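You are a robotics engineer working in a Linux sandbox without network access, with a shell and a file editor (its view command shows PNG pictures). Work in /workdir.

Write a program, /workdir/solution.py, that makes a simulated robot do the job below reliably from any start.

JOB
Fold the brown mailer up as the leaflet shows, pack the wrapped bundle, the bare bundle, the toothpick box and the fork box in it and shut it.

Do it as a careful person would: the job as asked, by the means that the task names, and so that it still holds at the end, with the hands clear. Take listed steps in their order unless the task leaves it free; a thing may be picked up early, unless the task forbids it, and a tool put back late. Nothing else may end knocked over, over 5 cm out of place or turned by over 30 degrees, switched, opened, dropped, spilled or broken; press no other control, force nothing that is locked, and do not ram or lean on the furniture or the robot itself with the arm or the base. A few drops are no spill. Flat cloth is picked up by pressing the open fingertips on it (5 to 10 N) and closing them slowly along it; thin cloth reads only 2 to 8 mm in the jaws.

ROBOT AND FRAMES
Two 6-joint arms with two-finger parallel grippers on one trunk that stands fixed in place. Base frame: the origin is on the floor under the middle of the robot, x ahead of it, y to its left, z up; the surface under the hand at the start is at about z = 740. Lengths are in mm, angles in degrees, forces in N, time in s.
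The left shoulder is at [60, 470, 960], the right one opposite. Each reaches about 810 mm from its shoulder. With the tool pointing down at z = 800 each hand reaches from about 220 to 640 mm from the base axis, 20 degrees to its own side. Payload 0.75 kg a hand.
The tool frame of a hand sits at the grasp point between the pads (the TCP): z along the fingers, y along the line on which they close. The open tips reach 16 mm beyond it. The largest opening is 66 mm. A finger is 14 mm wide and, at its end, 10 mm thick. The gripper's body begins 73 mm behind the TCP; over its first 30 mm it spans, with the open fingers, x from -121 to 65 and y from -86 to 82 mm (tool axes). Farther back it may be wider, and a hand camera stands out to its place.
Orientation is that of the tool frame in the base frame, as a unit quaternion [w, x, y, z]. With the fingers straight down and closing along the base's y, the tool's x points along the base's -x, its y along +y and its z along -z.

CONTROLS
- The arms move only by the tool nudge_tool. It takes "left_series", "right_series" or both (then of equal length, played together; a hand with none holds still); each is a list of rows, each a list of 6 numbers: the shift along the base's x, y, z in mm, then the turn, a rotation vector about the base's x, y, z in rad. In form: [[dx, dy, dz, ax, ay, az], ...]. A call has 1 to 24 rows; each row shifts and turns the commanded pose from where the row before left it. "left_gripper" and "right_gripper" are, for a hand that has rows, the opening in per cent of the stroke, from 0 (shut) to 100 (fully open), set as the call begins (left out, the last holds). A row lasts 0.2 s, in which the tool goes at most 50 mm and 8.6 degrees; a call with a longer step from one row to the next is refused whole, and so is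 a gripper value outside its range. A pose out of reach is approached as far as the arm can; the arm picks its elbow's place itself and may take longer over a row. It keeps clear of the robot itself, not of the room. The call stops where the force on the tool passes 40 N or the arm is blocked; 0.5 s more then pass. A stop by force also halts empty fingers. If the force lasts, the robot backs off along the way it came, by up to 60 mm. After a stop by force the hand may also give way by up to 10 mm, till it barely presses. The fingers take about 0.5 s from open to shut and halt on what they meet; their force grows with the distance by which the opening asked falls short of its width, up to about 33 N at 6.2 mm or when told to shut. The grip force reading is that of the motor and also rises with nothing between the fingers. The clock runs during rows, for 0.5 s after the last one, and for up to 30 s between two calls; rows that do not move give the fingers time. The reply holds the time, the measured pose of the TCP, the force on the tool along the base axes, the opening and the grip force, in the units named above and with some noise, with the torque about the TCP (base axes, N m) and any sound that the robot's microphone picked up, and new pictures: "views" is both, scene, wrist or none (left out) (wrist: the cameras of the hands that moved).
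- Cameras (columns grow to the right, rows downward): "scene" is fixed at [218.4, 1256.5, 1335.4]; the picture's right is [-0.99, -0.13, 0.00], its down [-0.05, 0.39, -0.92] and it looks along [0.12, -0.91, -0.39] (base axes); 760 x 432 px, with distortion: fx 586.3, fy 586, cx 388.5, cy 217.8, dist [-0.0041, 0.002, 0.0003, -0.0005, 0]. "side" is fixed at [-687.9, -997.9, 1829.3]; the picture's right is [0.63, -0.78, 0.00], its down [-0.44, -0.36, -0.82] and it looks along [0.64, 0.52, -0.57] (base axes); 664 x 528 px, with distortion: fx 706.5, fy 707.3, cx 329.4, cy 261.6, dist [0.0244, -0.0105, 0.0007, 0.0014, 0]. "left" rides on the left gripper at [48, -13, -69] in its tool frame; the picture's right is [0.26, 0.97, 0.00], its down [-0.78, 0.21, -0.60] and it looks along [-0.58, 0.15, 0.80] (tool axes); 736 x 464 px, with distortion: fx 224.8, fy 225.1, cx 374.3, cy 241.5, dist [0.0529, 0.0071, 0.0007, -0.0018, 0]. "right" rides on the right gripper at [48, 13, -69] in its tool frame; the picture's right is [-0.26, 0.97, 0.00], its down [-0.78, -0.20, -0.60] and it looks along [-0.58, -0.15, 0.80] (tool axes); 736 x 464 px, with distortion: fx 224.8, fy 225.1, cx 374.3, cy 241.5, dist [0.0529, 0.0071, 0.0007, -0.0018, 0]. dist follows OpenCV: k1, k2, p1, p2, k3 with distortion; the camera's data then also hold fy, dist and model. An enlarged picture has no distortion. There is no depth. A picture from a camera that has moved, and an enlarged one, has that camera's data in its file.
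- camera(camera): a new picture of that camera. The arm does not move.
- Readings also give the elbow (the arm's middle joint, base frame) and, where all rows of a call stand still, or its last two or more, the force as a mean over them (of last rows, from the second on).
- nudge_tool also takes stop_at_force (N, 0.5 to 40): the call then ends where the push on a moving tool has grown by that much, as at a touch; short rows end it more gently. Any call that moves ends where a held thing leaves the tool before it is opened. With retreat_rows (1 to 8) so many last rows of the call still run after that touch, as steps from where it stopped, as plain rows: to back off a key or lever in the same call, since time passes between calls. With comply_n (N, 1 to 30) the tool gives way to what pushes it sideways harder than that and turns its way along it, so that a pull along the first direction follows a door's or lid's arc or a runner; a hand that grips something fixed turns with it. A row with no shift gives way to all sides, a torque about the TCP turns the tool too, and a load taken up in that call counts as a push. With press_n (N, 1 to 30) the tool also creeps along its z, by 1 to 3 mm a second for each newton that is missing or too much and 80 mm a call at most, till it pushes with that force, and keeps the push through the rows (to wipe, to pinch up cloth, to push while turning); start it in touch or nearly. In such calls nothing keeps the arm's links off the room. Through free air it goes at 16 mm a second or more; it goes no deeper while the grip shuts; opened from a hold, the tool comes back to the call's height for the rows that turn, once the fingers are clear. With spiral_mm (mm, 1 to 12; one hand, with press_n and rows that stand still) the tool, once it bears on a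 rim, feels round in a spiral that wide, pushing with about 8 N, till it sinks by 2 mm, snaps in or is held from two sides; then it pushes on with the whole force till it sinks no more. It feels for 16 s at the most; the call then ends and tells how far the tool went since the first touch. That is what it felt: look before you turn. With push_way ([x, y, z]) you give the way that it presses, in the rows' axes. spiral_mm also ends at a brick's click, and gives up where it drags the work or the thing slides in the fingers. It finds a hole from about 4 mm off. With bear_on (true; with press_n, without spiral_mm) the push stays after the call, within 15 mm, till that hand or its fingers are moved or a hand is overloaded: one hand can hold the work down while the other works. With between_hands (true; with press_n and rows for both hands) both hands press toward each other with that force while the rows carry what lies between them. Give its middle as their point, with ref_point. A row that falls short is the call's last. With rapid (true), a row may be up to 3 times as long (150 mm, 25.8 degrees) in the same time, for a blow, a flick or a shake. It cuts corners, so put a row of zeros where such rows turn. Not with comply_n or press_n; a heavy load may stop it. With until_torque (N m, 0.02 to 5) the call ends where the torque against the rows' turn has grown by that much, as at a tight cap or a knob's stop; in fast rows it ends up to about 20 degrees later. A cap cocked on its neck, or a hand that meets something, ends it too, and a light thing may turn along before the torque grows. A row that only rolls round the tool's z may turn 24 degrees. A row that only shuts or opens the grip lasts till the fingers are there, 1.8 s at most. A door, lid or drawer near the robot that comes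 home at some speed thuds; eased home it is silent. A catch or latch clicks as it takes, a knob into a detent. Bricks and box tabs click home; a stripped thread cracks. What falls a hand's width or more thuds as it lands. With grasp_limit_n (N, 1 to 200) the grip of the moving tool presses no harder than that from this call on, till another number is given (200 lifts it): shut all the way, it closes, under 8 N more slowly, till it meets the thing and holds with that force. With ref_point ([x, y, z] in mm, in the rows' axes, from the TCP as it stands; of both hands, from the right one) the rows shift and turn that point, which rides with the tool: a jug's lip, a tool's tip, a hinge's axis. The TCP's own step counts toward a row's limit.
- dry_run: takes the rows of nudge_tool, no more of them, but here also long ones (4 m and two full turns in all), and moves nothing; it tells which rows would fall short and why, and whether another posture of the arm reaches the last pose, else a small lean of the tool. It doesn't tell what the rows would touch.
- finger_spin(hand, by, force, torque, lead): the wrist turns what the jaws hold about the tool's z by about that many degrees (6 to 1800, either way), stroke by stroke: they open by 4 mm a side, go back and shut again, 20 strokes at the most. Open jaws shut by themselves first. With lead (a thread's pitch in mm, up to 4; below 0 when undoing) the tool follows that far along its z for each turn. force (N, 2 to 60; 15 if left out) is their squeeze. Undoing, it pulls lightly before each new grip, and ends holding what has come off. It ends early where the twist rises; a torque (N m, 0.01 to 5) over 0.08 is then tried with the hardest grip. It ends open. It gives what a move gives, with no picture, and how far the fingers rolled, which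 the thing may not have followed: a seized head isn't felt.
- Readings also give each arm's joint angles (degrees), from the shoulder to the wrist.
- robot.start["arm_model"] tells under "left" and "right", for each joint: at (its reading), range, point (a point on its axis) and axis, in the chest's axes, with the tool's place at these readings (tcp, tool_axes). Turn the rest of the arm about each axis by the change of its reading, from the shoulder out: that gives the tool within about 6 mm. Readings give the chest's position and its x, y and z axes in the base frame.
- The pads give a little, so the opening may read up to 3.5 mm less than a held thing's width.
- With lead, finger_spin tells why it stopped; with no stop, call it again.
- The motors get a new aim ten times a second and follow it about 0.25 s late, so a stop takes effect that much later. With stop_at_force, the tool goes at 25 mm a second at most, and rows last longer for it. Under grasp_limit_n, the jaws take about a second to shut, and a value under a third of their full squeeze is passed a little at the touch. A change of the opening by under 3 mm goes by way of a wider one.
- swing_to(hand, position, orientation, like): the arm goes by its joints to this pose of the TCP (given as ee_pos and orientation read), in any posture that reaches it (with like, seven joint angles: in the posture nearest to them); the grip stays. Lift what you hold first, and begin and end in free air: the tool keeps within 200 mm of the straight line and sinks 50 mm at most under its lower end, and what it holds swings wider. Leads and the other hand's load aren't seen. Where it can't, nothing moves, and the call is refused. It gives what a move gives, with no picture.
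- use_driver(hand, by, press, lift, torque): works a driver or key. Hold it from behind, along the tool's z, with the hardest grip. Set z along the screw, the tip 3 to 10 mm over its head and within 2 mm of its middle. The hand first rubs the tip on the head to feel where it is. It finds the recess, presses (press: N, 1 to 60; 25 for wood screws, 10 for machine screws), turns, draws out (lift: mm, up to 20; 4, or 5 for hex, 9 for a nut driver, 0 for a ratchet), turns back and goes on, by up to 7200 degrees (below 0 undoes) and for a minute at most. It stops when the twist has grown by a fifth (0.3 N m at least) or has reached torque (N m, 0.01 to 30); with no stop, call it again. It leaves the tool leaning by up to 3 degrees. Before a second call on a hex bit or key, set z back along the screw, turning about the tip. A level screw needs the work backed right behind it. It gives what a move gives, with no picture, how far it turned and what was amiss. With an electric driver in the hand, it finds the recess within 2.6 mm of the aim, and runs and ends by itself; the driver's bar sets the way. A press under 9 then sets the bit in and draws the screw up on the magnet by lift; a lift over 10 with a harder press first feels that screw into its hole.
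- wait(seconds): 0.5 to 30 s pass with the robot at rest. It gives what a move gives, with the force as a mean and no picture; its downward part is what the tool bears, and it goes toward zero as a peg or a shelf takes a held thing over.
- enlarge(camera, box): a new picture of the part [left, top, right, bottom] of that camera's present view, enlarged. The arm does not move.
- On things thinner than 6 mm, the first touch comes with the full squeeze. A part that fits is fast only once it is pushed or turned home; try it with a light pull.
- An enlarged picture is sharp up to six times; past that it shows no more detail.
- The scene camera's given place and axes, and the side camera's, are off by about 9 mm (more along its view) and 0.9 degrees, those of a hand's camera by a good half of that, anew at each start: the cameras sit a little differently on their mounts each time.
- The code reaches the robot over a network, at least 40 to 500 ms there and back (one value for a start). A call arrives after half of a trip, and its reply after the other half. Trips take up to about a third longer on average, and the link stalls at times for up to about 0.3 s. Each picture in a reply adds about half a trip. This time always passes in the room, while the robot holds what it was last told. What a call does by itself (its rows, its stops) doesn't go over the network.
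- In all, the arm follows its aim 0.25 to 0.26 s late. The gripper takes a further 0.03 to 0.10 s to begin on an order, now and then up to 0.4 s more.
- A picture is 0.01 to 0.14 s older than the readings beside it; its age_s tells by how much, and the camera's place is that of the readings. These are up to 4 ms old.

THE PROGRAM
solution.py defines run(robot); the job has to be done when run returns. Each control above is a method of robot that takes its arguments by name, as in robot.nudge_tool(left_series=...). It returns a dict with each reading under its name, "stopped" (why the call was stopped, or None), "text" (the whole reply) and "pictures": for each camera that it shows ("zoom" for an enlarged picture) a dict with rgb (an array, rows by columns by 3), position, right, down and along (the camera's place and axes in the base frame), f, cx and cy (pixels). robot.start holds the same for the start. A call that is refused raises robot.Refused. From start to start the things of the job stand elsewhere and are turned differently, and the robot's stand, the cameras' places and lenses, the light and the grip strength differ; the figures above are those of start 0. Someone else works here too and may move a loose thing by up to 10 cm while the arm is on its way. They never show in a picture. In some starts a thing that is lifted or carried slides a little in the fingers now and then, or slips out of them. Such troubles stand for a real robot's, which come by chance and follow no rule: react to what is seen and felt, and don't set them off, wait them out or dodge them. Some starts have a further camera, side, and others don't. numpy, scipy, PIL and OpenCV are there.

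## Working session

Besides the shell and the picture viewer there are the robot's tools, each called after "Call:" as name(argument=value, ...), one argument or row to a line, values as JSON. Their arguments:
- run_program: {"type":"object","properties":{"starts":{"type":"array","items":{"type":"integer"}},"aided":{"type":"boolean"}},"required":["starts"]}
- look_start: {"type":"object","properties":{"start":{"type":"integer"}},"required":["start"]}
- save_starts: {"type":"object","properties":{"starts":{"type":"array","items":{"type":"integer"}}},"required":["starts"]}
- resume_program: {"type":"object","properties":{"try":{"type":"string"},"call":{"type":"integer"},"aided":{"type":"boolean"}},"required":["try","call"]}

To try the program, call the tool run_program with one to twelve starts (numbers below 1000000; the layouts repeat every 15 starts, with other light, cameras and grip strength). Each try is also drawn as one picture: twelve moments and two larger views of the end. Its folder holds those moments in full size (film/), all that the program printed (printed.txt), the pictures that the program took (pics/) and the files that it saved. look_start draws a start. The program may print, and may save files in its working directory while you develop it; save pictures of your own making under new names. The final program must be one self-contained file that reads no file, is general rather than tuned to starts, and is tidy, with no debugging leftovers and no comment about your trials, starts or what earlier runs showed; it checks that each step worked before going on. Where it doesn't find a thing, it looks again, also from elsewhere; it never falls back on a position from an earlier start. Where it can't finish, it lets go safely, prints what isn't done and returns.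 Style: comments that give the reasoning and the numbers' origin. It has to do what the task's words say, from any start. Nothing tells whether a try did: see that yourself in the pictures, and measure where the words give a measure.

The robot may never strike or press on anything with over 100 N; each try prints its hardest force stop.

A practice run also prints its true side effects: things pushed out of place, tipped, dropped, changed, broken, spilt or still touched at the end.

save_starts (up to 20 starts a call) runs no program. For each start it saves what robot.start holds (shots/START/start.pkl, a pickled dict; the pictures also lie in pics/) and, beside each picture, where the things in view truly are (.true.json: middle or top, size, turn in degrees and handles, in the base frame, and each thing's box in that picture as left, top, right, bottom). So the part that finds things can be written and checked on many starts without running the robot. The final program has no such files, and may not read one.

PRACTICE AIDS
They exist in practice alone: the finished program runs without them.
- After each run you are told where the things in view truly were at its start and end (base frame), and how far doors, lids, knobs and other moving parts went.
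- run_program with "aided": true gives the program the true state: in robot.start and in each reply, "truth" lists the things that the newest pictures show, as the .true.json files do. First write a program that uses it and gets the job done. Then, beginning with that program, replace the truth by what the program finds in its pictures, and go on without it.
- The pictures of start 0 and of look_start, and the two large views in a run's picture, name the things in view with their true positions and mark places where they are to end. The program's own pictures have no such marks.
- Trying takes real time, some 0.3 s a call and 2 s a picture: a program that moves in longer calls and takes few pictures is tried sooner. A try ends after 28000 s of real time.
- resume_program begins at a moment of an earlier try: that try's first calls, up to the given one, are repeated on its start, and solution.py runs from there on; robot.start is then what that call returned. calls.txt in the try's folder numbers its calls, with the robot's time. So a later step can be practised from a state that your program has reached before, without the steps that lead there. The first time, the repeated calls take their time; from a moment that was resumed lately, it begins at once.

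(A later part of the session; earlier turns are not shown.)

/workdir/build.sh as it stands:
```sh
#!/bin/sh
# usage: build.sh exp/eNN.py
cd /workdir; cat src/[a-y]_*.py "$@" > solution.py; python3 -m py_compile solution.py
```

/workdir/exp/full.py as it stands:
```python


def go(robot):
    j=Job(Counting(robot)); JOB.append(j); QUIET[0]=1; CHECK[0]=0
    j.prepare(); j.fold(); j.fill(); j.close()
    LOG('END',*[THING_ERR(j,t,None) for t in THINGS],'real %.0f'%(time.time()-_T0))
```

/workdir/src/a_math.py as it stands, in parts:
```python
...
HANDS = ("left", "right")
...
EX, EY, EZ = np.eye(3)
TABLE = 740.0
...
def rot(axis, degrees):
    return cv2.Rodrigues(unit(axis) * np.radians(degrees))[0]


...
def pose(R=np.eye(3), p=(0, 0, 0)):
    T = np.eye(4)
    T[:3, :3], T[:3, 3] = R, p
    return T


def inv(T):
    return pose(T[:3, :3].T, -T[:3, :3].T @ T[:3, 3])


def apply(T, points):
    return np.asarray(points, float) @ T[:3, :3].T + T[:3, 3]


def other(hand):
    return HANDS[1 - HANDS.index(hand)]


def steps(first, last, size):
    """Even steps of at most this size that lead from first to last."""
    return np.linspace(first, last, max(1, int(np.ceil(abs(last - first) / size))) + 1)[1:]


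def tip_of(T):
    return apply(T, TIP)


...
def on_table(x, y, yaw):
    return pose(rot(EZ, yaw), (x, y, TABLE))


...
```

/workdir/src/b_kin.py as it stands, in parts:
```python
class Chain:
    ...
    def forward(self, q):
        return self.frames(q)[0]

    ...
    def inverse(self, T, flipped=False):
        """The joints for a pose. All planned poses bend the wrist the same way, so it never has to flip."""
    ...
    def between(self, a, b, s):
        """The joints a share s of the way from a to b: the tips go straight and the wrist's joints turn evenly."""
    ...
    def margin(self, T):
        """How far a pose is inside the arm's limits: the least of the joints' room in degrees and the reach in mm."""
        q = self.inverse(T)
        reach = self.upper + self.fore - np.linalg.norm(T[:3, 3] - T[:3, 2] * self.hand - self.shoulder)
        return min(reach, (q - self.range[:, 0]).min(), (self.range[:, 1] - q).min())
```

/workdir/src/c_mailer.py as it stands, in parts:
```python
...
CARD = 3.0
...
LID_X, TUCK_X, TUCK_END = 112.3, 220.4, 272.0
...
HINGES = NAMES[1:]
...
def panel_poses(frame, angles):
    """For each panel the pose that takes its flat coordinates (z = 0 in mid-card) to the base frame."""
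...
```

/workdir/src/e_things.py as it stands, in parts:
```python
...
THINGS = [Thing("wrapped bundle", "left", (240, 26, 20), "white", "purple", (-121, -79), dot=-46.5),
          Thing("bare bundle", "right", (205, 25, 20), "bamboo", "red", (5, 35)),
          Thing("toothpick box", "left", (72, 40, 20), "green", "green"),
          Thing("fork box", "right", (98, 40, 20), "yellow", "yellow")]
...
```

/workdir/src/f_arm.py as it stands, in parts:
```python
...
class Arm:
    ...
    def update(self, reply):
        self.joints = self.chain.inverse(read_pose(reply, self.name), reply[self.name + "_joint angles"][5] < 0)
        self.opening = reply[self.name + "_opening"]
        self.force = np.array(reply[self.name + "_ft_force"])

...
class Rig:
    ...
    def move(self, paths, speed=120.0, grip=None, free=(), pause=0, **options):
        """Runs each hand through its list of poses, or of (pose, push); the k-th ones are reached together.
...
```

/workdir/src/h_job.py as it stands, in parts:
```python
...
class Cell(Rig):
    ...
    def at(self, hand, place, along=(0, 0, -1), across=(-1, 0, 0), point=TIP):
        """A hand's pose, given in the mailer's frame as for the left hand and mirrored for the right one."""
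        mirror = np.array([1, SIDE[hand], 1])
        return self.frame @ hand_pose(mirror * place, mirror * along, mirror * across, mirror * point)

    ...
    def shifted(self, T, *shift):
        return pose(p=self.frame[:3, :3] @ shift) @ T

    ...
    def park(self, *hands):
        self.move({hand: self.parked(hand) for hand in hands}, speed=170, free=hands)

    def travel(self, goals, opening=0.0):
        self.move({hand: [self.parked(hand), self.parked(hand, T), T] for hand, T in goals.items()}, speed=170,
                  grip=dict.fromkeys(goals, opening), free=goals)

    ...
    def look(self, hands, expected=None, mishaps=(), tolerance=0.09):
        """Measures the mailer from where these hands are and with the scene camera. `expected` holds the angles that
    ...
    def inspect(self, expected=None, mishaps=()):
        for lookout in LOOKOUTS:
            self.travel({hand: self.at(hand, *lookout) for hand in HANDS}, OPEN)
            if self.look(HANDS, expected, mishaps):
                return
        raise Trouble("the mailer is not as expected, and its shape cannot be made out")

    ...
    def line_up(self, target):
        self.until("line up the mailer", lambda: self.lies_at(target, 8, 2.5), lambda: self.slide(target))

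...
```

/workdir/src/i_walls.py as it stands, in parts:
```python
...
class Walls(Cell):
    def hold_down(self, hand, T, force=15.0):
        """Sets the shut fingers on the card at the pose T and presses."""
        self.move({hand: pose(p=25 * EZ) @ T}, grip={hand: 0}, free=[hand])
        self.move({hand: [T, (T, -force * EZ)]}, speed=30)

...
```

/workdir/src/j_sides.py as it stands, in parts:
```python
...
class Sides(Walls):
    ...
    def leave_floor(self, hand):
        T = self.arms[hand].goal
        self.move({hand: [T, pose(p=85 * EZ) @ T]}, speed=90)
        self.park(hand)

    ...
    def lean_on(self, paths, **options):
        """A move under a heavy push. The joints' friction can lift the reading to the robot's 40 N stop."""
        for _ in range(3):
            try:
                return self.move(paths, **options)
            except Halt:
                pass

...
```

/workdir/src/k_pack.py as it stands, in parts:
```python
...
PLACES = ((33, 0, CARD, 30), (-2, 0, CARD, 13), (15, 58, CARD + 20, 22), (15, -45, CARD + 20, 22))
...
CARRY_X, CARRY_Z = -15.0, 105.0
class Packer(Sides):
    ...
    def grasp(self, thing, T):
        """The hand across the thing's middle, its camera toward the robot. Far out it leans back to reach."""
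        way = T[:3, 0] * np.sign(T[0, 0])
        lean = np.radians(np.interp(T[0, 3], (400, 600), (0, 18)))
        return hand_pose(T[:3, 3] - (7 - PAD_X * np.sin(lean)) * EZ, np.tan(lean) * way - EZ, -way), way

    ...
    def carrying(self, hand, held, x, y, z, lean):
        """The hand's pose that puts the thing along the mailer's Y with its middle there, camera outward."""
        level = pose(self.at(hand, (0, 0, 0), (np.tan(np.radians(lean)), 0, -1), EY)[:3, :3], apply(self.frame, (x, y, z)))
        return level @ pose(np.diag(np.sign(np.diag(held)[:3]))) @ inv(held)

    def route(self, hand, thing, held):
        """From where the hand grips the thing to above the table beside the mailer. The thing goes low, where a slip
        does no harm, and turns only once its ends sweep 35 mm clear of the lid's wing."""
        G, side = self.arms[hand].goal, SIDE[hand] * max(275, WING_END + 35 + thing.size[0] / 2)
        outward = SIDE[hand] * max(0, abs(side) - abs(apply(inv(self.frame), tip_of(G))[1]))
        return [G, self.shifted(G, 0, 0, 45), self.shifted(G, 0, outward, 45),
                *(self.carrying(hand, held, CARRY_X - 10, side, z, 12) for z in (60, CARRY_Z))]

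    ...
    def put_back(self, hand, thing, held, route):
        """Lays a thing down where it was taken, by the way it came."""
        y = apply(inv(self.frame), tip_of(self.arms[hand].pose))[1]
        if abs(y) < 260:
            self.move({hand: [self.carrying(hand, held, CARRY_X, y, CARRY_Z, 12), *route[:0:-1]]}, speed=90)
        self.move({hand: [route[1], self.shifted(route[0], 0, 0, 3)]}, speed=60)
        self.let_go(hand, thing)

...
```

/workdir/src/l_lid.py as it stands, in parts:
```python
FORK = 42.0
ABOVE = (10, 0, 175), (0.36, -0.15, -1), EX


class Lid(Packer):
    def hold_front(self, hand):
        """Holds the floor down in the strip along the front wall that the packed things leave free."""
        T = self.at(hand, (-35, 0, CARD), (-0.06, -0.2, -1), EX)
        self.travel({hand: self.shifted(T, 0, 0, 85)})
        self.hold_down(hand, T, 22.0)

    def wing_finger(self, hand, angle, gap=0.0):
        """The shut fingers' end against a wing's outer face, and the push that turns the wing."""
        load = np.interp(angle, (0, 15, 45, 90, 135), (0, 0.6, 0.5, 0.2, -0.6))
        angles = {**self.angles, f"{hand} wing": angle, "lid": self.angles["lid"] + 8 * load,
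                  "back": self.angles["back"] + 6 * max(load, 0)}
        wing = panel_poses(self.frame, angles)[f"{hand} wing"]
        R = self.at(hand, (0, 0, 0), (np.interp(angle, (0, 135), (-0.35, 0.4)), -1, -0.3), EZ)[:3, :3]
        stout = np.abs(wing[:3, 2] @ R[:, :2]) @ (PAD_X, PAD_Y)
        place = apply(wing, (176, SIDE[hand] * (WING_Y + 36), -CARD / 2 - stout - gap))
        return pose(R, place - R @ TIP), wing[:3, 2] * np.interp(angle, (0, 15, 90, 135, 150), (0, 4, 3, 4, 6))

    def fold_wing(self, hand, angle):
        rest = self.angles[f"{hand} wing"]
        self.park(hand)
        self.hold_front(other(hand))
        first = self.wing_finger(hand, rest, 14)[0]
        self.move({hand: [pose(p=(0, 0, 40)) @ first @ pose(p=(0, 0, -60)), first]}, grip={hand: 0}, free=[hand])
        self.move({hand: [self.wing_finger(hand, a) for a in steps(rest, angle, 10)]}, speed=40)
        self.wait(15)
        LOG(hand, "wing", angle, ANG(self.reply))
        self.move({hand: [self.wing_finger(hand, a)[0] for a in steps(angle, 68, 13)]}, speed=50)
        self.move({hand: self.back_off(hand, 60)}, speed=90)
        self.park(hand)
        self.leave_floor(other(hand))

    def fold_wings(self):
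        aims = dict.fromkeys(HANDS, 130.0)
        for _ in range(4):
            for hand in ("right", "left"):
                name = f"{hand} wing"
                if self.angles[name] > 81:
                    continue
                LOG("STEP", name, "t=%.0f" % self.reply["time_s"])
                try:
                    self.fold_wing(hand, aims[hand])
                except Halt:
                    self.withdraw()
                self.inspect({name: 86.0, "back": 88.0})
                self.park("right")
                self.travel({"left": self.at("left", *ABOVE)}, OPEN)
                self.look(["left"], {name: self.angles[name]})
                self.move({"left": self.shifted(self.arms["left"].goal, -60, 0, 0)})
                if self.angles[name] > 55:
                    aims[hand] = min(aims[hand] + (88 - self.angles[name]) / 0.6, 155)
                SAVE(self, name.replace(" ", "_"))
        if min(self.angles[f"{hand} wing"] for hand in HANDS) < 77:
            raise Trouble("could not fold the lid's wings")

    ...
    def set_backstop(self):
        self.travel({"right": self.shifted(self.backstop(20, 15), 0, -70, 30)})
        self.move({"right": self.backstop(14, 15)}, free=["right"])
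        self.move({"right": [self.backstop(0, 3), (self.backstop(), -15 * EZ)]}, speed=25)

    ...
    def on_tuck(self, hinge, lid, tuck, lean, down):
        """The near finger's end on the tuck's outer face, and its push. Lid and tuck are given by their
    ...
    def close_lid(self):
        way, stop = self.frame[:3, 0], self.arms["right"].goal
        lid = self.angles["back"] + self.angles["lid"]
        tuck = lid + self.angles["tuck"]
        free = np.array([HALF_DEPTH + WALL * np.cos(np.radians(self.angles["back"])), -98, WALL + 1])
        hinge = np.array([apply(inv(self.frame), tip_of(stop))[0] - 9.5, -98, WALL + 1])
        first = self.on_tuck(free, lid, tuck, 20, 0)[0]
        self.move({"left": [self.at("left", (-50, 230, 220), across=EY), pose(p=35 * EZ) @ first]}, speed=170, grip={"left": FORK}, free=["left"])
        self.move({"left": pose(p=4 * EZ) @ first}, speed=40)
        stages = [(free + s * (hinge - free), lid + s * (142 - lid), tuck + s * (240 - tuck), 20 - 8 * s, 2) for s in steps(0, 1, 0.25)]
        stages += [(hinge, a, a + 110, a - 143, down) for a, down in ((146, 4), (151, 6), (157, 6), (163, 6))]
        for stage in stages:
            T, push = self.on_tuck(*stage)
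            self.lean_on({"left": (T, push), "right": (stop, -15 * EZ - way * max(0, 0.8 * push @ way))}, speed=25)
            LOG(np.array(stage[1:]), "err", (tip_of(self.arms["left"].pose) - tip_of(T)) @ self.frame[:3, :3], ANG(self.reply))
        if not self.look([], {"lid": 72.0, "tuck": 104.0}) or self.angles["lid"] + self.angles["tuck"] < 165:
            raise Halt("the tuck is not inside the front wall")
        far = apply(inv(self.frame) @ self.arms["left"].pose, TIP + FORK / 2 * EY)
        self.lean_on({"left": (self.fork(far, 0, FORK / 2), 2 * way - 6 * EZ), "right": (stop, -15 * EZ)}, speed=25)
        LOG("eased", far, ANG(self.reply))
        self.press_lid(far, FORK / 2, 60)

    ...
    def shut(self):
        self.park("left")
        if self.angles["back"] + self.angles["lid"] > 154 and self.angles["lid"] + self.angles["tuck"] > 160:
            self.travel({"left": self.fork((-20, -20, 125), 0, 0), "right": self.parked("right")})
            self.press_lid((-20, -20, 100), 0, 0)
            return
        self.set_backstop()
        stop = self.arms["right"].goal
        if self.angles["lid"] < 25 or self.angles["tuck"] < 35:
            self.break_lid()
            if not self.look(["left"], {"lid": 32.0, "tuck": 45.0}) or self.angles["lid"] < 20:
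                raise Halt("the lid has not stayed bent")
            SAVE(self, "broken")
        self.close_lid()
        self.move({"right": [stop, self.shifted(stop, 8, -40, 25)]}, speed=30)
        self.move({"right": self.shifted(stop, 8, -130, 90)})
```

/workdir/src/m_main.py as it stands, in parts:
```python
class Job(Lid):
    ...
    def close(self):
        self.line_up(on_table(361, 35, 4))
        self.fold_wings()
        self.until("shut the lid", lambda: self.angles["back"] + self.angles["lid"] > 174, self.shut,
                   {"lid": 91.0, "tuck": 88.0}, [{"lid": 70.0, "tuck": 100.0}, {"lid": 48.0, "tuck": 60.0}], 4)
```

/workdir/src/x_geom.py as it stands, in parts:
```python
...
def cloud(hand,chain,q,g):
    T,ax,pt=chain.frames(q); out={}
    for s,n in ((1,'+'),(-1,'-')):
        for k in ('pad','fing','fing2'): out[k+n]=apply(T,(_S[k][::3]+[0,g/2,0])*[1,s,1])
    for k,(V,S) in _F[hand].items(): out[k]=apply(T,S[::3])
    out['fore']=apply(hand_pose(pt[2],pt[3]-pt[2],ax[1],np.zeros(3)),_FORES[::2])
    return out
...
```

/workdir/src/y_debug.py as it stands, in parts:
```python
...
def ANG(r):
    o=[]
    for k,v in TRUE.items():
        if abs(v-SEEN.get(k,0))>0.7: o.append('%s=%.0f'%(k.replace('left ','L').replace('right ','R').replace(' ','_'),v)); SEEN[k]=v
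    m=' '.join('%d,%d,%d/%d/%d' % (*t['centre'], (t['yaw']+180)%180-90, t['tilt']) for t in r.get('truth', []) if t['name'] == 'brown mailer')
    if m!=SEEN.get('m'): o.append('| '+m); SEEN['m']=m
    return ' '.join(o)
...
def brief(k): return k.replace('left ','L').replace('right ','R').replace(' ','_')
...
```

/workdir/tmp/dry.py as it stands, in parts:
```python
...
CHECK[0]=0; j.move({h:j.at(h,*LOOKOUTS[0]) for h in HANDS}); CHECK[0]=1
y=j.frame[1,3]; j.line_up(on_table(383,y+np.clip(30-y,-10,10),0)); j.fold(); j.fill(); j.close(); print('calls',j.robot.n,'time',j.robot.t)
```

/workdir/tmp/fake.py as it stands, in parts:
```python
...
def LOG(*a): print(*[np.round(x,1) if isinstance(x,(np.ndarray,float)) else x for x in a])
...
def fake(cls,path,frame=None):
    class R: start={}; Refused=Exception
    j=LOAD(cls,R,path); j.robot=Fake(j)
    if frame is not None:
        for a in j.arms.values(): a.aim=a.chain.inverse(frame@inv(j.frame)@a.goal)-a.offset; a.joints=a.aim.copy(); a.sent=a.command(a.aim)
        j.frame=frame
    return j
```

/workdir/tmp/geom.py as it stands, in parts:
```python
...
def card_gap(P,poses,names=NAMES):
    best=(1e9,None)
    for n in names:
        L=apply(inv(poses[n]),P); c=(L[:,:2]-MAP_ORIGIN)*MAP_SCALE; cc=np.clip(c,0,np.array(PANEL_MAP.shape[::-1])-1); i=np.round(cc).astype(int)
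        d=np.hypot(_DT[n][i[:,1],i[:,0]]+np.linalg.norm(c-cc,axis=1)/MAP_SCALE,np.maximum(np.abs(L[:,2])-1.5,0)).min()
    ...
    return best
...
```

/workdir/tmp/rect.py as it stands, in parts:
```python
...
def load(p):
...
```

```bash
cd /workdir && python3 - <<'E'
def sub(f,a,b,n=1):
    s=open(f).read(); assert s.count(a)>=1,(f,a); s=s.replace(a,b) if n==0 else s.replace(a,b,n); open(f,'w').write(s)
f='src/k_pack.py'
sub(f,'''        if abs(y) < 260:
            self.move({hand: [self.carrying(hand, held, CARRY_X, y, CARRY_Z, 12), *route[:0:-1]]}, speed=90)
        self.move({hand: [route[1], self.shifted(route[0], 0, 0, 3)]}, speed=60)
''','''        self.move({hand: [self.carrying(hand, held, CARRY_X, y, CARRY_Z, 12), *route[:0:-1], self.shifted(route[0], 0, 0, 3)]}, speed=80)
''')
f='src/l_lid.py'
sub(f,'''ABOVE = (10, 0, 175), (0.36, -0.15, -1), EX

''','''
''')
sub(f,'''class Lid(Packer):
    def hold_front(self, hand):
        """Holds the floor down in the strip along the front wall that the packed things leave free."""
        T = self.at(hand, (-35, 0, CARD), (-0.06, -0.2, -1), EX)
''','''class Lid(Packer):
    def __init__(self, robot):
        super().__init__(robot)
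        self.wing_aims = dict.fromkeys(HANDS, 138.0)
        self.wing_least = 85.0

    def overhang(self):
        """The X of the tuck's edge, which a hand over the mailer has to keep in front of."""
        return apply(panel_poses(np.eye(4), self.angles)["tuck"], (TUCK_END, 0, 0))[0]

    def hold_front(self, hand):
        """Holds the floor down in the strip along the front wall that the packed things leave free."""
        T = self.at(hand, (-35, 0, CARD), (np.interp(self.overhang(), (0, 50), (0.08, -0.06)), -0.2, -1), EX)
''')
sub(f,'''        aims = dict.fromkeys(HANDS, 130.0)
''','')
sub(f,"if self.angles[name] > 81:","if self.angles[name] >= self.wing_least:")
sub(f,"self.fold_wing(hand, aims[hand])","self.fold_wing(hand, self.wing_aims[hand])")
sub(f,'''self.inspect({name: 86.0, "back": 88.0})''','''self.inspect({name: 87.0, "back": 88.0})''')
sub(f,'''self.at("left", *ABOVE)''','''self.at("left", (min(10, self.overhang() - 50), 0, 175), (0.36, -0.15, -1), EX)''')
sub(f,'''                    aims[hand] = min(aims[hand] + (88 - self.angles[name]) / 0.6, 155)
''','''                    self.wing_aims[hand] = min(self.wing_aims[hand] + (self.wing_least + 4 - self.angles[name]) / 0.6, 160)
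''')
sub(f,"for hand in HANDS) < 77:","for hand in HANDS) < 80:")
sub(f,'''        stages = [(free + s * (hinge - free), lid + s * (142 - lid), tuck + s * (240 - tuck), 20 - 8 * s, 2) for s in steps(0, 1, 0.25)]
        stages += [(hinge, a, a + 110, a - 143, down) for a, down in ((146, 4), (151, 6), (157, 6), (163, 6))]
        for stage in stages:
            T, push = self.on_tuck(*stage)
            self.lean_on({"left": (T, push), "right": (stop, -15 * EZ - way * max(0, 0.8 * push @ way))}, speed=25)
            LOG(np.array(stage[1:]), "err", (tip_of(self.arms["left"].pose) - tip_of(T)) @ self.frame[:3, :3], ANG(self.reply))
        if not self.look([], {"lid": 72.0, "tuck": 104.0}) or self.angles["lid"] + self.angles["tuck"] < 165:
''','''
        def bend(*stage):
            """Tells how far the finger has stayed above its aim."""
            T, push = self.on_tuck(*stage)
            self.lean_on({"left": (T, push), "right": (stop, -15 * EZ - way * max(0, 0.8 * push @ way))}, speed=25)
            LOG(np.array(stage[1:]), "err", (tip_of(self.arms["left"].pose) - tip_of(T)) @ self.frame[:3, :3], (tip_of(self.arms["right"].pose) - tip_of(stop)) @ way, ANG(self.reply))
            return (tip_of(self.arms["left"].pose) - tip_of(T))[2]
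        for s in steps(0, 1, 0.25):
            bend(free + s * (hinge - free), lid + s * (142 - lid), tuck + s * (243 - tuck), 20 - 8 * s, 2)
        for more in (8, 16, 24):
            for angle, share, down in ((145, 0.8, 3), (151, 1, 6), (157, 0.8, 6), (163, 0.3, 6)):
                lag = bend(hinge - share * more * 0.4 * EX * -1, angle, angle + 110, angle - 143, down)
            if lag < 9:
                break
        if lag > 9 or not self.look([], {"lid": 72.0, "tuck": 104.0}) or self.angles["lid"] + self.angles["tuck"] < 165:
''')
sub(f,'''        for more in (8, 16, 24):
            for angle, share, down in ((145, 0.8, 3), (151, 1, 6), (157, 0.8, 6), (163, 0.3, 6)):
                lag = bend(hinge - share * more * 0.4 * EX * -1, angle, angle + 110, angle - 143, down)
''','''        for deeper in (3.5, 7.0, 10.0):
            for angle, share, down in ((145, 0.8, 3), (151, 1, 6), (157, 0.8, 6), (163, 0.3, 6)):
                lag = bend(hinge + share * deeper * EX, angle, angle + 110, angle - 143, down)
''')
sub(f,'''            return
        self.set_backstop()
''','''            return
        if self.angles["lid"] < 25:
            self.line_up(on_table(361, 35, 4))
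            self.fold_wings()
            # Should a wing catch on the side wall all the same, the next try folds both further.
            self.wing_least += 4
            self.wing_aims = {hand: min(aim + 7, 160) for hand, aim in self.wing_aims.items()}
        self.set_backstop()
''')
f='src/m_main.py'
sub(f,'''        self.line_up(on_table(361, 35, 4))
        self.fold_wings()
''','')
sub(f,'''{"lid": 48.0, "tuck": 60.0}], 4)''','''{"lid": 48.0, "tuck": 60.0}, {"lid": 10.0, "tuck": 48.0}], 5)''')
E
cat > tmp/t_carry.py <<'E'
# clearance of the carried thing from the mailer along the route, for all layouts
exec(open('/workdir/tmp/fake.py').read())
for lay in range(15):
    st=pickle.load(open('/workdir/shots/%d/start.pkl'%lay,'rb'))
    tr={t['name']:t for f in glob.glob('/workdir/shots/%d/pics/*.true.json'%lay) for t in (lambda d:d if isinstance(d,list) else d['things'])(json.load(open(f)))}
    class R: start=st
    j=Job(R); m=tr['brown mailer']; y=m['centre'][1]; j.frame=on_table(372,y+np.clip(30-y,-10,10),4)
    j.angles={k:90.0 for k in HINGES}; j.angles.update({'front':83.5,'back':83.5,'lid':0,'tuck':0,'left wing':0,'right wing':0}); PP=panel_poses(j.frame,j.angles); o=[]
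    for th,pl in zip(THINGS,PLACES):
        t=tr[th.name]; T=pose(rot(EZ,t['yaw']+(90 if t['size'][1]>t['size'][0] else 0)),t['centre']); hand="left" if T[1,3]>j.frame[1,3] else "right"; a=j.arms[hand]
        G=j.grasp(th,T)[0]; held=inv(G)@T; a.aim=a.chain.inverse(G)
        P=j.route(hand,th,held)+[j.carrying(hand,held,CARRY_X,pl[1],CARRY_Z,12)]; Q=[a.chain.inverse(T) for T in P]; w=(99,); wh=(99,); low=99
        S=np.array([(x,y,z) for x in np.linspace(-1,1,49) for y in (-1,1) for z in (-1,1)])*th.size/2
        for k in range(len(Q)-1):
            for s in steps(0,1,1/10):
                q=a.chain.between(Q[k],Q[k+1],s); F=a.chain.forward(q); pts=apply(F@held,S)
                w=min(w,card_gap(pts,PP)+(k,)); wh=min(wh,min(card_gap(c,PP)+(n,k) for n,c in cloud(hand,a.chain,q,25).items()))
                if k: low=min(low,pts[:,2].min()-TABLE)
        o.append('%d %s@%d h%d low%d m%d'%(w[0],brief(w[1])[:6],w[2],wh[0],low,min(a.chain.margin(T) for T in P)))
    print(lay,' | '.join(o))
E
python3 tmp/t_carry.py
```

```text
0 30 Ltop@4 h24 low42 m33 | 30 Rtop@4 h25 low42 m26 | 30 Ltop@4 h28 low43 m41 | 30 Rtop@4 h28 low43 m30
1 29 Ltop@4 h26 low40 m31 | 30 Rtop@4 h25 low42 m25 | 30 Ltop@4 h27 low45 m40 | 30 Rtop@4 h28 low42 m30
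2 29 Ltop@4 h26 low40 m30 | 31 Rtop@4 h23 low41 m27 | 30 Ltop@4 h27 low44 m38 | 30 Rtop@4 h28 low42 m32
3 30 Ltop@4 h23 low44 m33 | 30 Rtop@4 h26 low41 m25 | 30 Ltop@4 h28 low44 m39 | 30 Rtop@4 h28 low42 m32
4 30 Ltop@4 h24 low41 m33 | 31 Rtop@4 h24 low44 m26 | 30 Ltop@4 h28 low45 m40 | 30 Rtop@4 h28 low43 m28
5 30 Ltop@4 h22 low43 m27 | 30 Rtop@4 h25 low42 m25 | 30 Ltop@4 h28 low43 m41 | 30 Rtop@4 h28 low42 m30
6 28 Ltop@4 h26 low40 m27 | 31 Rtop@4 h25 low42 m32 | 30 Ltop@4 h28 low43 m35 | 30 Rtop@4 h27 low44 m39
7 30 Ltop@4 h17 low43 m33 | 30 Rtop@4 h26 low40 m26 | 30 Ltop@4 h28 low44 m38 | 30 Rtop@4 h28 low44 m33
8 29 Ltop@4 h26 low41 m31 | 31 Rtop@4 h24 low43 m28 | 30 Ltop@4 h28 low44 m40 | 30 Rtop@4 h27 low44 m34
9 30 Ltop@4 h24 low42 m33 | 29 Rtop@4 h26 low40 m22 | 30 Ltop@4 h28 low44 m35 | 30 Rtop@4 h28 low43 m30
10 30 Ltop@4 h24 low41 m33 | 31 Rtop@4 h23 low44 m26 | 30 Ltop@4 h28 low44 m39 | 29 Rtop@4 h28 low43 m26
11 29 Ltop@4 h25 low42 m34 | 31 Rtop@4 h9 low44 m26 | 30 Ltop@4 h27 low44 m40 | 30 Rtop@4 h27 low44 m33
12 29 Ltop@4 h26 low40 m31 | 31 Rtop@4 h24 low44 m29 | 30 Ltop@4 h28 low44 m41 | 30 Rtop@4 h28 low43 m32
13 30 Ltop@4 h23 low44 m33 | 30 Rtop@4 h26 low39 m26 | 30 Ltop@4 h28 low44 m39 | 30 Rtop@4 h27 low44 m37
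14 29 Ltop@4 h26 low40 m30 | 31 Rtop@4 h24 low43 m30 | 30 Ltop@4 h28 low44 m38 | 30 Rtop@4 h28 low43 m33
```

```bash
cd /workdir && python3 - <<'E'
def sub(f,a,b,n=1):
    s=open(f).read(); assert s.count(a)>=1,(f,a); s=s.replace(a,b) if n==0 else s.replace(a,b,n); open(f,'w').write(s)
f='src/l_lid.py'
sub(f,'''            self.line_up(on_table(361, 35, 4))
            self.fold_wings()
            # Should a wing catch on the side wall all the same, the next try folds both further.
            self.wing_least += 4
            self.wing_aims = {hand: min(aim + 7, 160) for hand, aim in self.wing_aims.items()}
''','''            if self.angles["tuck"] > 25:
                # The last try bent the tuck but not the lid, as a wing that catches on the side wall does.
                self.wing_least += 4
                self.wing_aims = {hand: min(aim + 6, 160) for hand, aim in self.wing_aims.items()}
            self.line_up(on_table(361, 35, 4))
            self.fold_wings()
''')
sub('tmp/dry.py',"j.close(); print","j.close(); print('JAM'); j.angles.update({'lid':10,'tuck':48,'left wing':82,'right wing':82}); j.shut(); print")
sub('tmp/t_carry.py',"h%d low","h%s low"); sub('tmp/t_carry.py',"w[2],wh[0],low","w[2],'%d'%wh[0]+(str(wh[1:]) if wh[0]<20 else ''),low")
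E
python3 tmp/t_carry.py | grep "'" ; python3 tmp/dry.py 11 | awk '/STEP wrapped/{f=1} f' | cut -c1-200
```

```text
7 30 Ltop@4 h17('left wing', 'rail', 0) low43 m33 | 30 Rtop@4 h26 low40 m26 | 30 Ltop@4 h28 low44 m38 | 30 Rtop@4 h28 low44 m33
11 29 Ltop@4 h25 low42 m34 | 31 Rtop@4 h9('right wing', 'rail', 0) low44 m26 | 30 Ltop@4 h27 low44 m40 | 30 Rtop@4 h27 low44 m33
STEP wrapped bundle t=759
STEP bare bundle t=794
STEP toothpick box t=829
STEP fork box t=862
STEP shut the lid t=896
STEP right wing t=898
STEP left wing t=977
  NEAR shut:set_backstop:76 #279 R d405/table 22@8/9
  NEAR bend:lean_on:91 #300 L cube/tuck 5@10/11
  NEAR bend:lean_on:91 #301 L cube/tuck 0@2/7
  NEAR bend:lean_on:91 #302 L rail/tuck 0@4/7; L cube/tuck 0@0/7
  NEAR bend:lean_on:91 #303 L rail/tuck 0@0/7; L cube/tuck 0@0/7
  NEAR until:shut:171 #310 R d405/table 22@0/13
JAM
STEP right wing t=1224
  NEAR hold_front:travel:45 #316 L cube/tuck 0@27/31
  NEAR hold_front:hold_down:11 #318 L cube/tuck 0@0/3; L fing/front 4@2/3
  NEAR fold_wing:leave_floor:15 #326 L cube/tuck 0@11/13
  NEAR leave_floor:park:42 #327 L cube/tuck 0@0/8
STEP left wing t=1300
  NEAR hold_front:travel:45 #335 R cube/tuck 0@26/30
  NEAR hold_front:hold_down:11 #337 R cube/tuck 0@0/3; R fing/front 4@2/3
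  NEAR fold_wing:leave_floor:15 #346 R cube/tuck 0@11/13
  NEAR leave_floor:park:42 #347 R cube/tuck 0@0/8
STEP right wing t=1382
  NEAR hold_front:travel:45 #355 L cube/tuck 0@16/20
  NEAR hold_front:hold_down:11 #356 L cube/tuck 0@0/3; L fing/front 4@2/3
  NEAR fold_wing:leave_floor:15 #364 L cube/tuck 0@11/13
  NEAR leave_floor:park:42 #365 L cube/tuck 0@0/8
STEP left wing t=1454
  NEAR hold_front:travel:45 #373 R cube/tuck 0@26/30
  NEAR hold_front:hold_down:11 #375 R cube/tuck 0@0/3; R fing/front 4@2/3
  NEAR fold_wing:leave_floor:15 #384 R cube/tuck 0@11/13
  NEAR leave_floor:park:42 #385 R cube/tuck 0@0/8
STEP right wing t=1536
  NEAR hold_front:travel:45 #393 L cube/tuck 0@16/20
  NEAR hold_front:hold_down:11 #394 L cube/tuck 0@0/3; L fing/front 4@2/3
  NEAR fold_wing:leave_floor:15 #402 L cube/tuck 0@11/13
  NEAR leave_floor:park:42 #403 L cube/tuck 0@0/8
STEP left wing t=1608
  NEAR hold_front:travel:45 #411 R cube/tuck 0@26/30
  NEAR hold_front:hold_down:11 #413 R cube/tuck 0@0/3; R fing/front 4@2/3
  NEAR fold_wing:leave_floor:15 #422 R cube/tuck 0@11/13
  NEAR leave_floor:park:42 #423 R cube/tuck 0@0/8
STEP right wing t=1690
  NEAR hold_front:travel:45 #431 L cube/tuck 0@16/20
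  NEAR hold_front:hold_down:11 #432 L cube/tuck 0@0/3; L fing/front 4@2/3
  NEAR fold_wing:leave_floor:15 #440 L cube/tuck 0@11/13
  NEAR leave_floor:park:42 #441 L cube/tuck 0@0/8
STEP left wing t=1762
  NEAR hold_front:travel:45 #449 R cube/tuck 0@26/30
  NEAR hold_front:hold_down:11 #451 R cube/tuck 0@0/3; R fing/front 4@2/3
  NEAR fold_wing:leave_floor:15 #460 R cube/tuck 0@11/13
  NEAR leave_floor:park:42 #461 R cube/tuck 0@0/8
  NEAR shut:set_backstop:76 #470 R d405/table 22@8/9
  NEAR bend:lean_on:91 #489 L cube/tuck 5@10/11
  NEAR bend:lean_on:91 #490 L cube/tuck 0@2/7
  NEAR bend:lean_on:91 #491 L rail/tuck 0@4/7; L cube/tuck 0@0/7
  NEAR bend:lean_on:91 #492 L rail/tuck 0@0/7; L cube/tuck 0@0/7
  NEAR <module>:shut:171 #499 R d405/table 22@0/13
calls 500 time 1986.9999999999961
```

```bash
cd /workdir && python3 - <<'E'
def sub(f,a,b,n=1):
    s=open(f).read(); assert s.count(a)>=1,(f,a); s=s.replace(a,b) if n==0 else s.replace(a,b,n); open(f,'w').write(s)
f='src/l_lid.py'
sub(f,'''        """Holds the floor down in the strip along the front wall that the packed things leave free."""
        T = self.at(hand, (-35, 0, CARD), (np.interp(self.overhang(), (0, 50), (0.08, -0.06)), -0.2, -1), EX)
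        self.travel({hand: self.shifted(T, 0, 0, 85)})
        self.hold_down(hand, T, 22.0)
''','''        """Holds the floor down in the strip along the front wall that the packed things leave free. Returns the way out."""
        T = self.at(hand, (-35, 0, CARD), (np.interp(self.overhang(), (0, 50), (0.08, -0.06)), -0.2, -1), EX)
        way_out = [T, self.shifted(T, 0, 0, 68), self.shifted(T, min(0, self.overhang() - 50), 0, 85)]
        self.travel({hand: way_out[2]})
        self.move({hand: way_out[1]})
        self.hold_down(hand, T, 22.0)
        return way_out
''')
sub(f,"        self.hold_front(other(hand))\n","        way_out = self.hold_front(other(hand))\n")
sub(f,"        self.leave_floor(other(hand))\n","        self.move({other(hand): way_out}, speed=90)\n        self.park(other(hand))\n")
E
python3 tmp/dry.py 11 | awk '/STEP shut/{f=1} f' | cut -c1-200 | head -24; ./build.sh exp/full.py
```

```text
STEP shut the lid t=896
STEP right wing t=898
STEP left wing t=978
  NEAR shut:set_backstop:80 #281 R d405/table 22@8/9
  NEAR bend:lean_on:91 #302 L cube/tuck 5@10/11
  NEAR bend:lean_on:91 #303 L cube/tuck 0@2/7
  NEAR bend:lean_on:91 #304 L rail/tuck 0@4/7; L cube/tuck 0@0/7
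  NEAR bend:lean_on:91 #305 L rail/tuck 0@0/7; L cube/tuck 0@0/7
  NEAR until:shut:175 #312 R d405/table 22@0/13
JAM
STEP right wing t=1226
  NEAR fold_wing:hold_front:21 #320 L cube/tuck 0@2/3
  NEAR fold_wings:fold_wing:48 #329 L cube/tuck 0@11/15
STEP left wing t=1303
  NEAR fold_wing:hold_front:21 #340 R cube/tuck 0@2/3
  NEAR fold_wings:fold_wing:48 #350 R cube/tuck 0@11/15
STEP right wing t=1386
  NEAR fold_wing:hold_front:21 #360 L cube/tuck 0@2/3
  NEAR fold_wings:fold_wing:48 #369 L cube/tuck 0@11/15
STEP left wing t=1459
  NEAR fold_wing:hold_front:21 #380 R cube/tuck 0@2/3
  NEAR fold_wings:fold_wing:48 #390 R cube/tuck 0@11/15
STEP right wing t=1543
  NEAR fold_wing:hold_front:21 #400 L cube/tuck 0@2/3
```

Call:
run_program(
  starts=[319,320,321,322,323,324,325,326,327,328,329,330],
  aided=true,
)

```text
start 319: the program ran to its end; ended at 853 s after 303 calls; force stops 0; side effects: none; picture: runs/082_start319/film.png
truly, at the start (base frame, mm): brown mailer middle [379.0, 57.0, 741.0], turned -99.0 degrees; wrapped bundle middle [453.0, 364.0, 750.0], turned -85.0 degrees; brown mailer inside top [383.0, 56.0, 743.0], turned -99.0 degrees; bare bundle middle [526.0, -305.0, 750.0], turned -96.0 degrees; toothpick box middle [355.0, 470.0, 750.0], turned -35.0 degrees; fork box middle [414.0, -402.0, 750.0], turned -6.0 degrees; brown mailer right outer wall middle [352.0, -107.0, 741.0], turned to 0.0 degrees (shut 90.0, open 0.0); brown mailer right wall top middle [347.0, -138.0, 741.0], turned to 0.0 degrees (shut 90.0, open 0.0); brown mailer right front ear middle [272.0, -86.0, 741.0], turned to -0.0 degrees (shut 90.0, open 0.0); brown mailer right inner wall middle [342.0, -169.0, 741.0], turned to 0.0 degrees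 (shut 90.0, open 0.0); brown mailer right back ear middle [435.0, -113.0, 741.0], turned to 0.0 degrees (shut 90.0, open 0.0); brown mailer front wall middle [296.0, 70.0, 741.0], turned to -0.0 degrees (shut 90.0, open 0.0); brown mailer right lid wing middle [520.0, -115.0, 741.0], turned to 0.0 degrees (shut 90.0, open 0.0); brown mailer left front ear middle [323.0, 226.0, 741.0], turned to -0.0 degrees (shut 90.0, open 0.0); brown mailer back wall middle [462.0, 43.0, 741.0], turned to -0.0 degrees (shut 90.0, open 0.0); brown mailer left outer wall middle [406.0, 221.0, 741.0], turned to 0.0 degrees (shut 90.0, open 0.0)
truly, at the end (base frame, mm): brown mailer middle [368.0, 48.0, 741.0], turned -86.0 degrees; wrapped bundle middle [400.0, 50.0, 753.0], turned -176.0 degrees; brown mailer inside top [372.0, 48.0, 743.0], turned -86.0 degrees; bare bundle middle [526.0, -305.0, 750.0], turned -96.0 degrees; toothpick box middle [355.0, 470.0, 750.0], turned -35.0 degrees; fork box middle [414.0, -402.0, 750.0], turned -6.0 degrees; brown mailer right lid wing middle [444.0, -94.0, 853.0], turned to 0.1 degrees (shut 90.0, open 0.0); brown mailer left lid wing middle [423.0, 199.0, 853.0], turned to 0.2 degrees (shut 90.0, open 0.0); brown mailer right wall top middle [377.0, -86.0, 799.0], turned to 86.0 degrees (shut 90.0, open 0.0); brown mailer right back ear middle [411.0, -84.0, 771.0], turned to 89.4 degrees (shut 90.0, open 0.0); brown mailer left wall top middle [358.0, 182.0, 799.0], turned to 88.5 degrees (shut 90.0, open 0.0); brown mailer right outer wall middle [377.0, -89.0, 770.0], turned to 89.5 degrees (shut 90.0, open 0.0); brown mailer right inner wall middle [377.0, -82.0, 771.0], turned to 93.2 degrees (shut 90.0, open 0.0); brown mailer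 right front ear middle [343.0, -88.0, 771.0], turned to 89.4 degrees (shut 90.0, open 0.0); brown mailer left back ear middle [392.0, 184.0, 771.0], turned to 89.4 degrees (shut 90.0, open 0.0); brown mailer left outer wall middle [358.0, 185.0, 770.0], turned to 89.5 degrees (shut 90.0, open 0.0)
truly, parts that move: brown mailer right outer wall turns from 90 (shut) to 0 (open) degrees: 0 at the start, 0 to 89.9 on the way, 89.5 at the end; brown mailer right wall top turns from 90 (shut) to 0 (open) degrees: 0 at the start, 0 to 86.3 on the way, 86 at the end; brown mailer right front ear turns from 90 (shut) to 0 (open) degrees: -0 at the start, -0 to 131.1 on the way, 89.4 at the end; brown mailer right inner wall turns from 90 (shut) to 0 (open) degrees: 0 at the start, 0 to 110.5 on the way, 93.2 at the end; brown mailer right back ear turns from 90 (shut) to 0 (open) degrees: 0 at the start, 0 to 136.1 on the way, 89.4 at the end; brown mailer front wall turns from 90 (shut) to 0 (open) degrees: -0 at the start, -0 to 130.9 on the way, 84.3 at the end; brown mailer right lid wing turns from 90 (shut) to 0 (open) degrees: 0 at the start, 0 to 0.1 on the way, 0.1 at the end; brown mailer left front ear turns from 90 (shut) to 0 (open) degrees: -0 at the start, -0 to 131.3 on the way, 89.4 at the end

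start 320: the program ran to its end; ended at 1642 s after 522 calls; force stops 0; side effects: none; picture: runs/082_start320/film.png
truly, at the start (base frame, mm): brown mailer middle [380.0, 41.0, 741.0], turned -90.0 degrees; wrapped bundle middle [555.0, 271.0, 750.0], turned -117.0 degrees; brown mailer inside top [384.0, 41.0, 743.0], turned -90.0 degrees; bare bundle middle [467.0, -269.0, 750.0], turned -78.0 degrees; toothpick box middle [413.0, 426.0, 750.0], turned 31.0 degrees; fork box middle [370.0, -360.0, 750.0], turned -12.0 degrees; brown mailer left outer wall middle [379.0, 207.0, 741.0], turned to 0.0 degrees (shut 90.0, open 0.0); brown mailer left wall top middle [379.0, 239.0, 741.0], turned to 0.0 degrees (shut 90.0, open 0.0); brown mailer left inner wall middle [378.0, 270.0, 741.0], turned to 0.0 degrees (shut 90.0, open 0.0); brown mailer left front ear middle [296.0, 198.0, 741.0], turned to -0.0 degrees (shut 90.0, open 0.0); brown mailer left back ear middle [462.0, 200.0, 741.0], turned to 0.0 degrees (shut 90.0, open 0.0); brown mailer right front ear middle [299.0, -118.0, 741.0], turned to -0.0 degrees (shut 90.0, open 0.0); brown mailer right wall top middle [382.0, -157.0, 741.0], turned to 0.0 degrees (shut 90.0, open 0.0); brown mailer right outer wall middle [382.0, -125.0, 741.0], turned to 0.0 degrees (shut 90.0, open 0.0); brown mailer right inner wall middle [382.0, -188.0, 741.0], turned to 0.0 degrees (shut 90.0, open 0.0); brown mailer front wall middle [297.0, 40.0, 741.0], turned to -0.0 degrees (shut 90.0, open 0.0)
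truly, at the end (base frame, mm): brown mailer middle [357.0, 246.0, 741.0], turned -101.0 degrees; wrapped bundle middle [396.0, 237.0, 753.0], turned 169.0 degrees; brown mailer inside top [361.0, 245.0, 743.0], turned -101.0 degrees; bare bundle middle [355.0, 242.0, 753.0], turned -12.0 degrees; toothpick box middle [389.0, 298.0, 773.0], turned -103.0 degrees; fork box middle [368.0, 202.0, 773.0], turned 81.0 degrees; brown mailer left lid wing middle [382.0, 368.0, 821.0], turned to 92.4 degrees (shut 90.0, open 0.0); brown mailer right lid wing middle [332.0, 121.0, 821.0], turned to 87.6 degrees (shut 90.0, open 0.0); brown mailer left wall top middle [383.0, 377.0, 799.0], turned to 87.9 degrees (shut 90.0, open 0.0); brown mailer right wall top middle [330.0, 114.0, 799.0], turned to 80.3 degrees (shut 90.0, open 0.0); brown mailer left front ear middle [350.0, 384.0, 771.0], turned to 89.4 degrees (shut 90.0, open 0.0); brown mailer right front ear middle [297.0, 121.0, 771.0], turned to 89.4 degrees (shut 90.0, open 0.0); brown mailer tuck flap middle [309.0, 255.0, 875.0], turned to 38.8 degrees (shut 90.0, open 0.0); brown mailer left outer wall middle [384.0, 380.0, 770.0], turned to 89.5 degrees (shut 90.0, open 0.0); brown mailer left inner wall middle [382.0, 373.0, 771.0], turned to 91.3 degrees (shut 90.0, open 0.0); brown mailer right inner wall middle [331.0, 118.0, 772.0], turned to 98.9 degrees (shut 90.0, open 0.0)
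truly, parts that move: brown mailer left outer wall turns from 90 (shut) to 0 (open) degrees: 0 at the start, 0 to 90.3 on the way, 89.5 at the end; brown mailer left wall top turns from 90 (shut) to 0 (open) degrees: 0 at the start, -0.1 to 91.4 on the way, 87.9 at the end; brown mailer left inner wall turns from 90 (shut) to 0 (open) degrees: 0 at the start, 0 to 108.6 on the way, 91.3 at the end; brown mailer left front ear turns from 90 (shut) to 0 (open) degrees: -0 at the start, -0 to 133.5 on the way, 89.4 at the end; brown mailer left back ear turns from 90 (shut) to 0 (open) degrees: 0 at the start, 0 to 134.6 on the way, 89.5 at the end; brown mailer right front ear turns from 90 (shut) to 0 (open) degrees: -0 at the start, -0 to 133.5 on the way, 89.4 at the end; brown mailer right wall top turns from 90 (shut) to 0 (open) degrees: 0 at the start, 0 to 82.4 on the way, 80.3 at the end; brown mailer right outer wall turns from 90 (shut) to 0 (open) degrees: 0 at the start, 0 to 92.1 on the way, 89.6 at the end

start 321: the program ran to its end; ended at 1359 s after 474 calls; force stops 0; side effects: none; picture: runs/082_start321/film.png
truly, at the start (base frame, mm): brown mailer middle [370.0, -15.0, 741.0], turned -79.0 degrees; wrapped bundle middle [433.0, 307.0, 750.0], turned -77.0 degrees; brown mailer inside top [374.0, -14.0, 743.0], turned -79.0 degrees; bare bundle middle [471.0, -327.0, 750.0], turned -90.0 degrees; toothpick box middle [322.0, 421.0, 750.0], turned 29.0 degrees; fork box middle [468.0, -399.0, 750.0], turned -18.0 degrees; brown mailer left outer wall middle [337.0, 148.0, 741.0], turned to 0.0 degrees (shut 90.0, open 0.0); brown mailer left wall top middle [331.0, 179.0, 741.0], turned to 0.0 degrees (shut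 90.0, open 0.0); brown mailer left front ear middle [258.0, 124.0, 741.0], turned to -0.0 degrees (shut 90.0, open 0.0); brown mailer left back ear middle [420.0, 156.0, 741.0], turned to 0.0 degrees (shut 90.0, open 0.0); brown mailer left inner wall middle [325.0, 209.0, 741.0], turned to 0.0 degrees (shut 90.0, open 0.0); brown mailer front wall middle [288.0, -32.0, 741.0], turned to -0.0 degrees (shut 90.0, open 0.0); brown mailer back wall middle [453.0, 2.0, 741.0], turned to -0.0 degrees (shut 90.0, open 0.0); brown mailer right front ear middle [321.0, -187.0, 741.0], turned to -0.0 degrees (shut 90.0, open 0.0); brown mailer left lid wing middle [505.0, 162.0, 741.0], turned to 0.0 degrees (shut 90.0, open 0.0); brown mailer right outer wall middle [403.0, -178.0, 741.0], turned to 0.0 degrees (shut 90.0, open 0.0)
truly, at the end (base frame, mm): brown mailer middle [369.0, 42.0, 741.0], turned -88.0 degrees; wrapped bundle middle [406.0, 43.0, 753.0], turned -178.0 degrees; brown mailer inside top [373.0, 42.0, 743.0], turned -88.0 degrees; bare bundle middle [363.0, 32.0, 753.0], turned 0.0 degrees; toothpick box middle [382.0, 99.0, 773.0], turned -87.0 degrees; fork box middle [386.0, -6.0, 773.0], turned 93.0 degrees; brown mailer left wall top middle [365.0, 176.0, 799.0], turned to 87.6 degrees (shut 90.0, open 0.0); brown mailer right wall top middle [374.0, -93.0, 799.0], turned to 79.7 degrees (shut 90.0, open 0.0); brown mailer left front ear middle [330.0, 174.0, 771.0], turned to 89.4 degrees (shut 90.0, open 0.0); brown mailer right front ear middle [339.0, -94.0, 771.0], turned to 89.5 degrees (shut 90.0, open 0.0); brown mailer left lid wing middle [365.0, 166.0, 776.0], turned to 94.1 degrees (shut 90.0, open 0.0); brown mailer left outer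 wall middle [364.0, 179.0, 770.0], turned to 89.5 degrees (shut 90.0, open 0.0); brown mailer left inner wall middle [365.0, 172.0, 771.0], turned to 91.6 degrees (shut 90.0, open 0.0); brown mailer right lid wing middle [374.0, -85.0, 776.0], turned to 88.9 degrees (shut 90.0, open 0.0); brown mailer right inner wall middle [374.0, -89.0, 772.0], turned to 99.5 degrees (shut 90.0, open 0.0); brown mailer right outer wall middle [374.0, -96.0, 770.0], turned to 89.6 degrees (shut 90.0, open 0.0)
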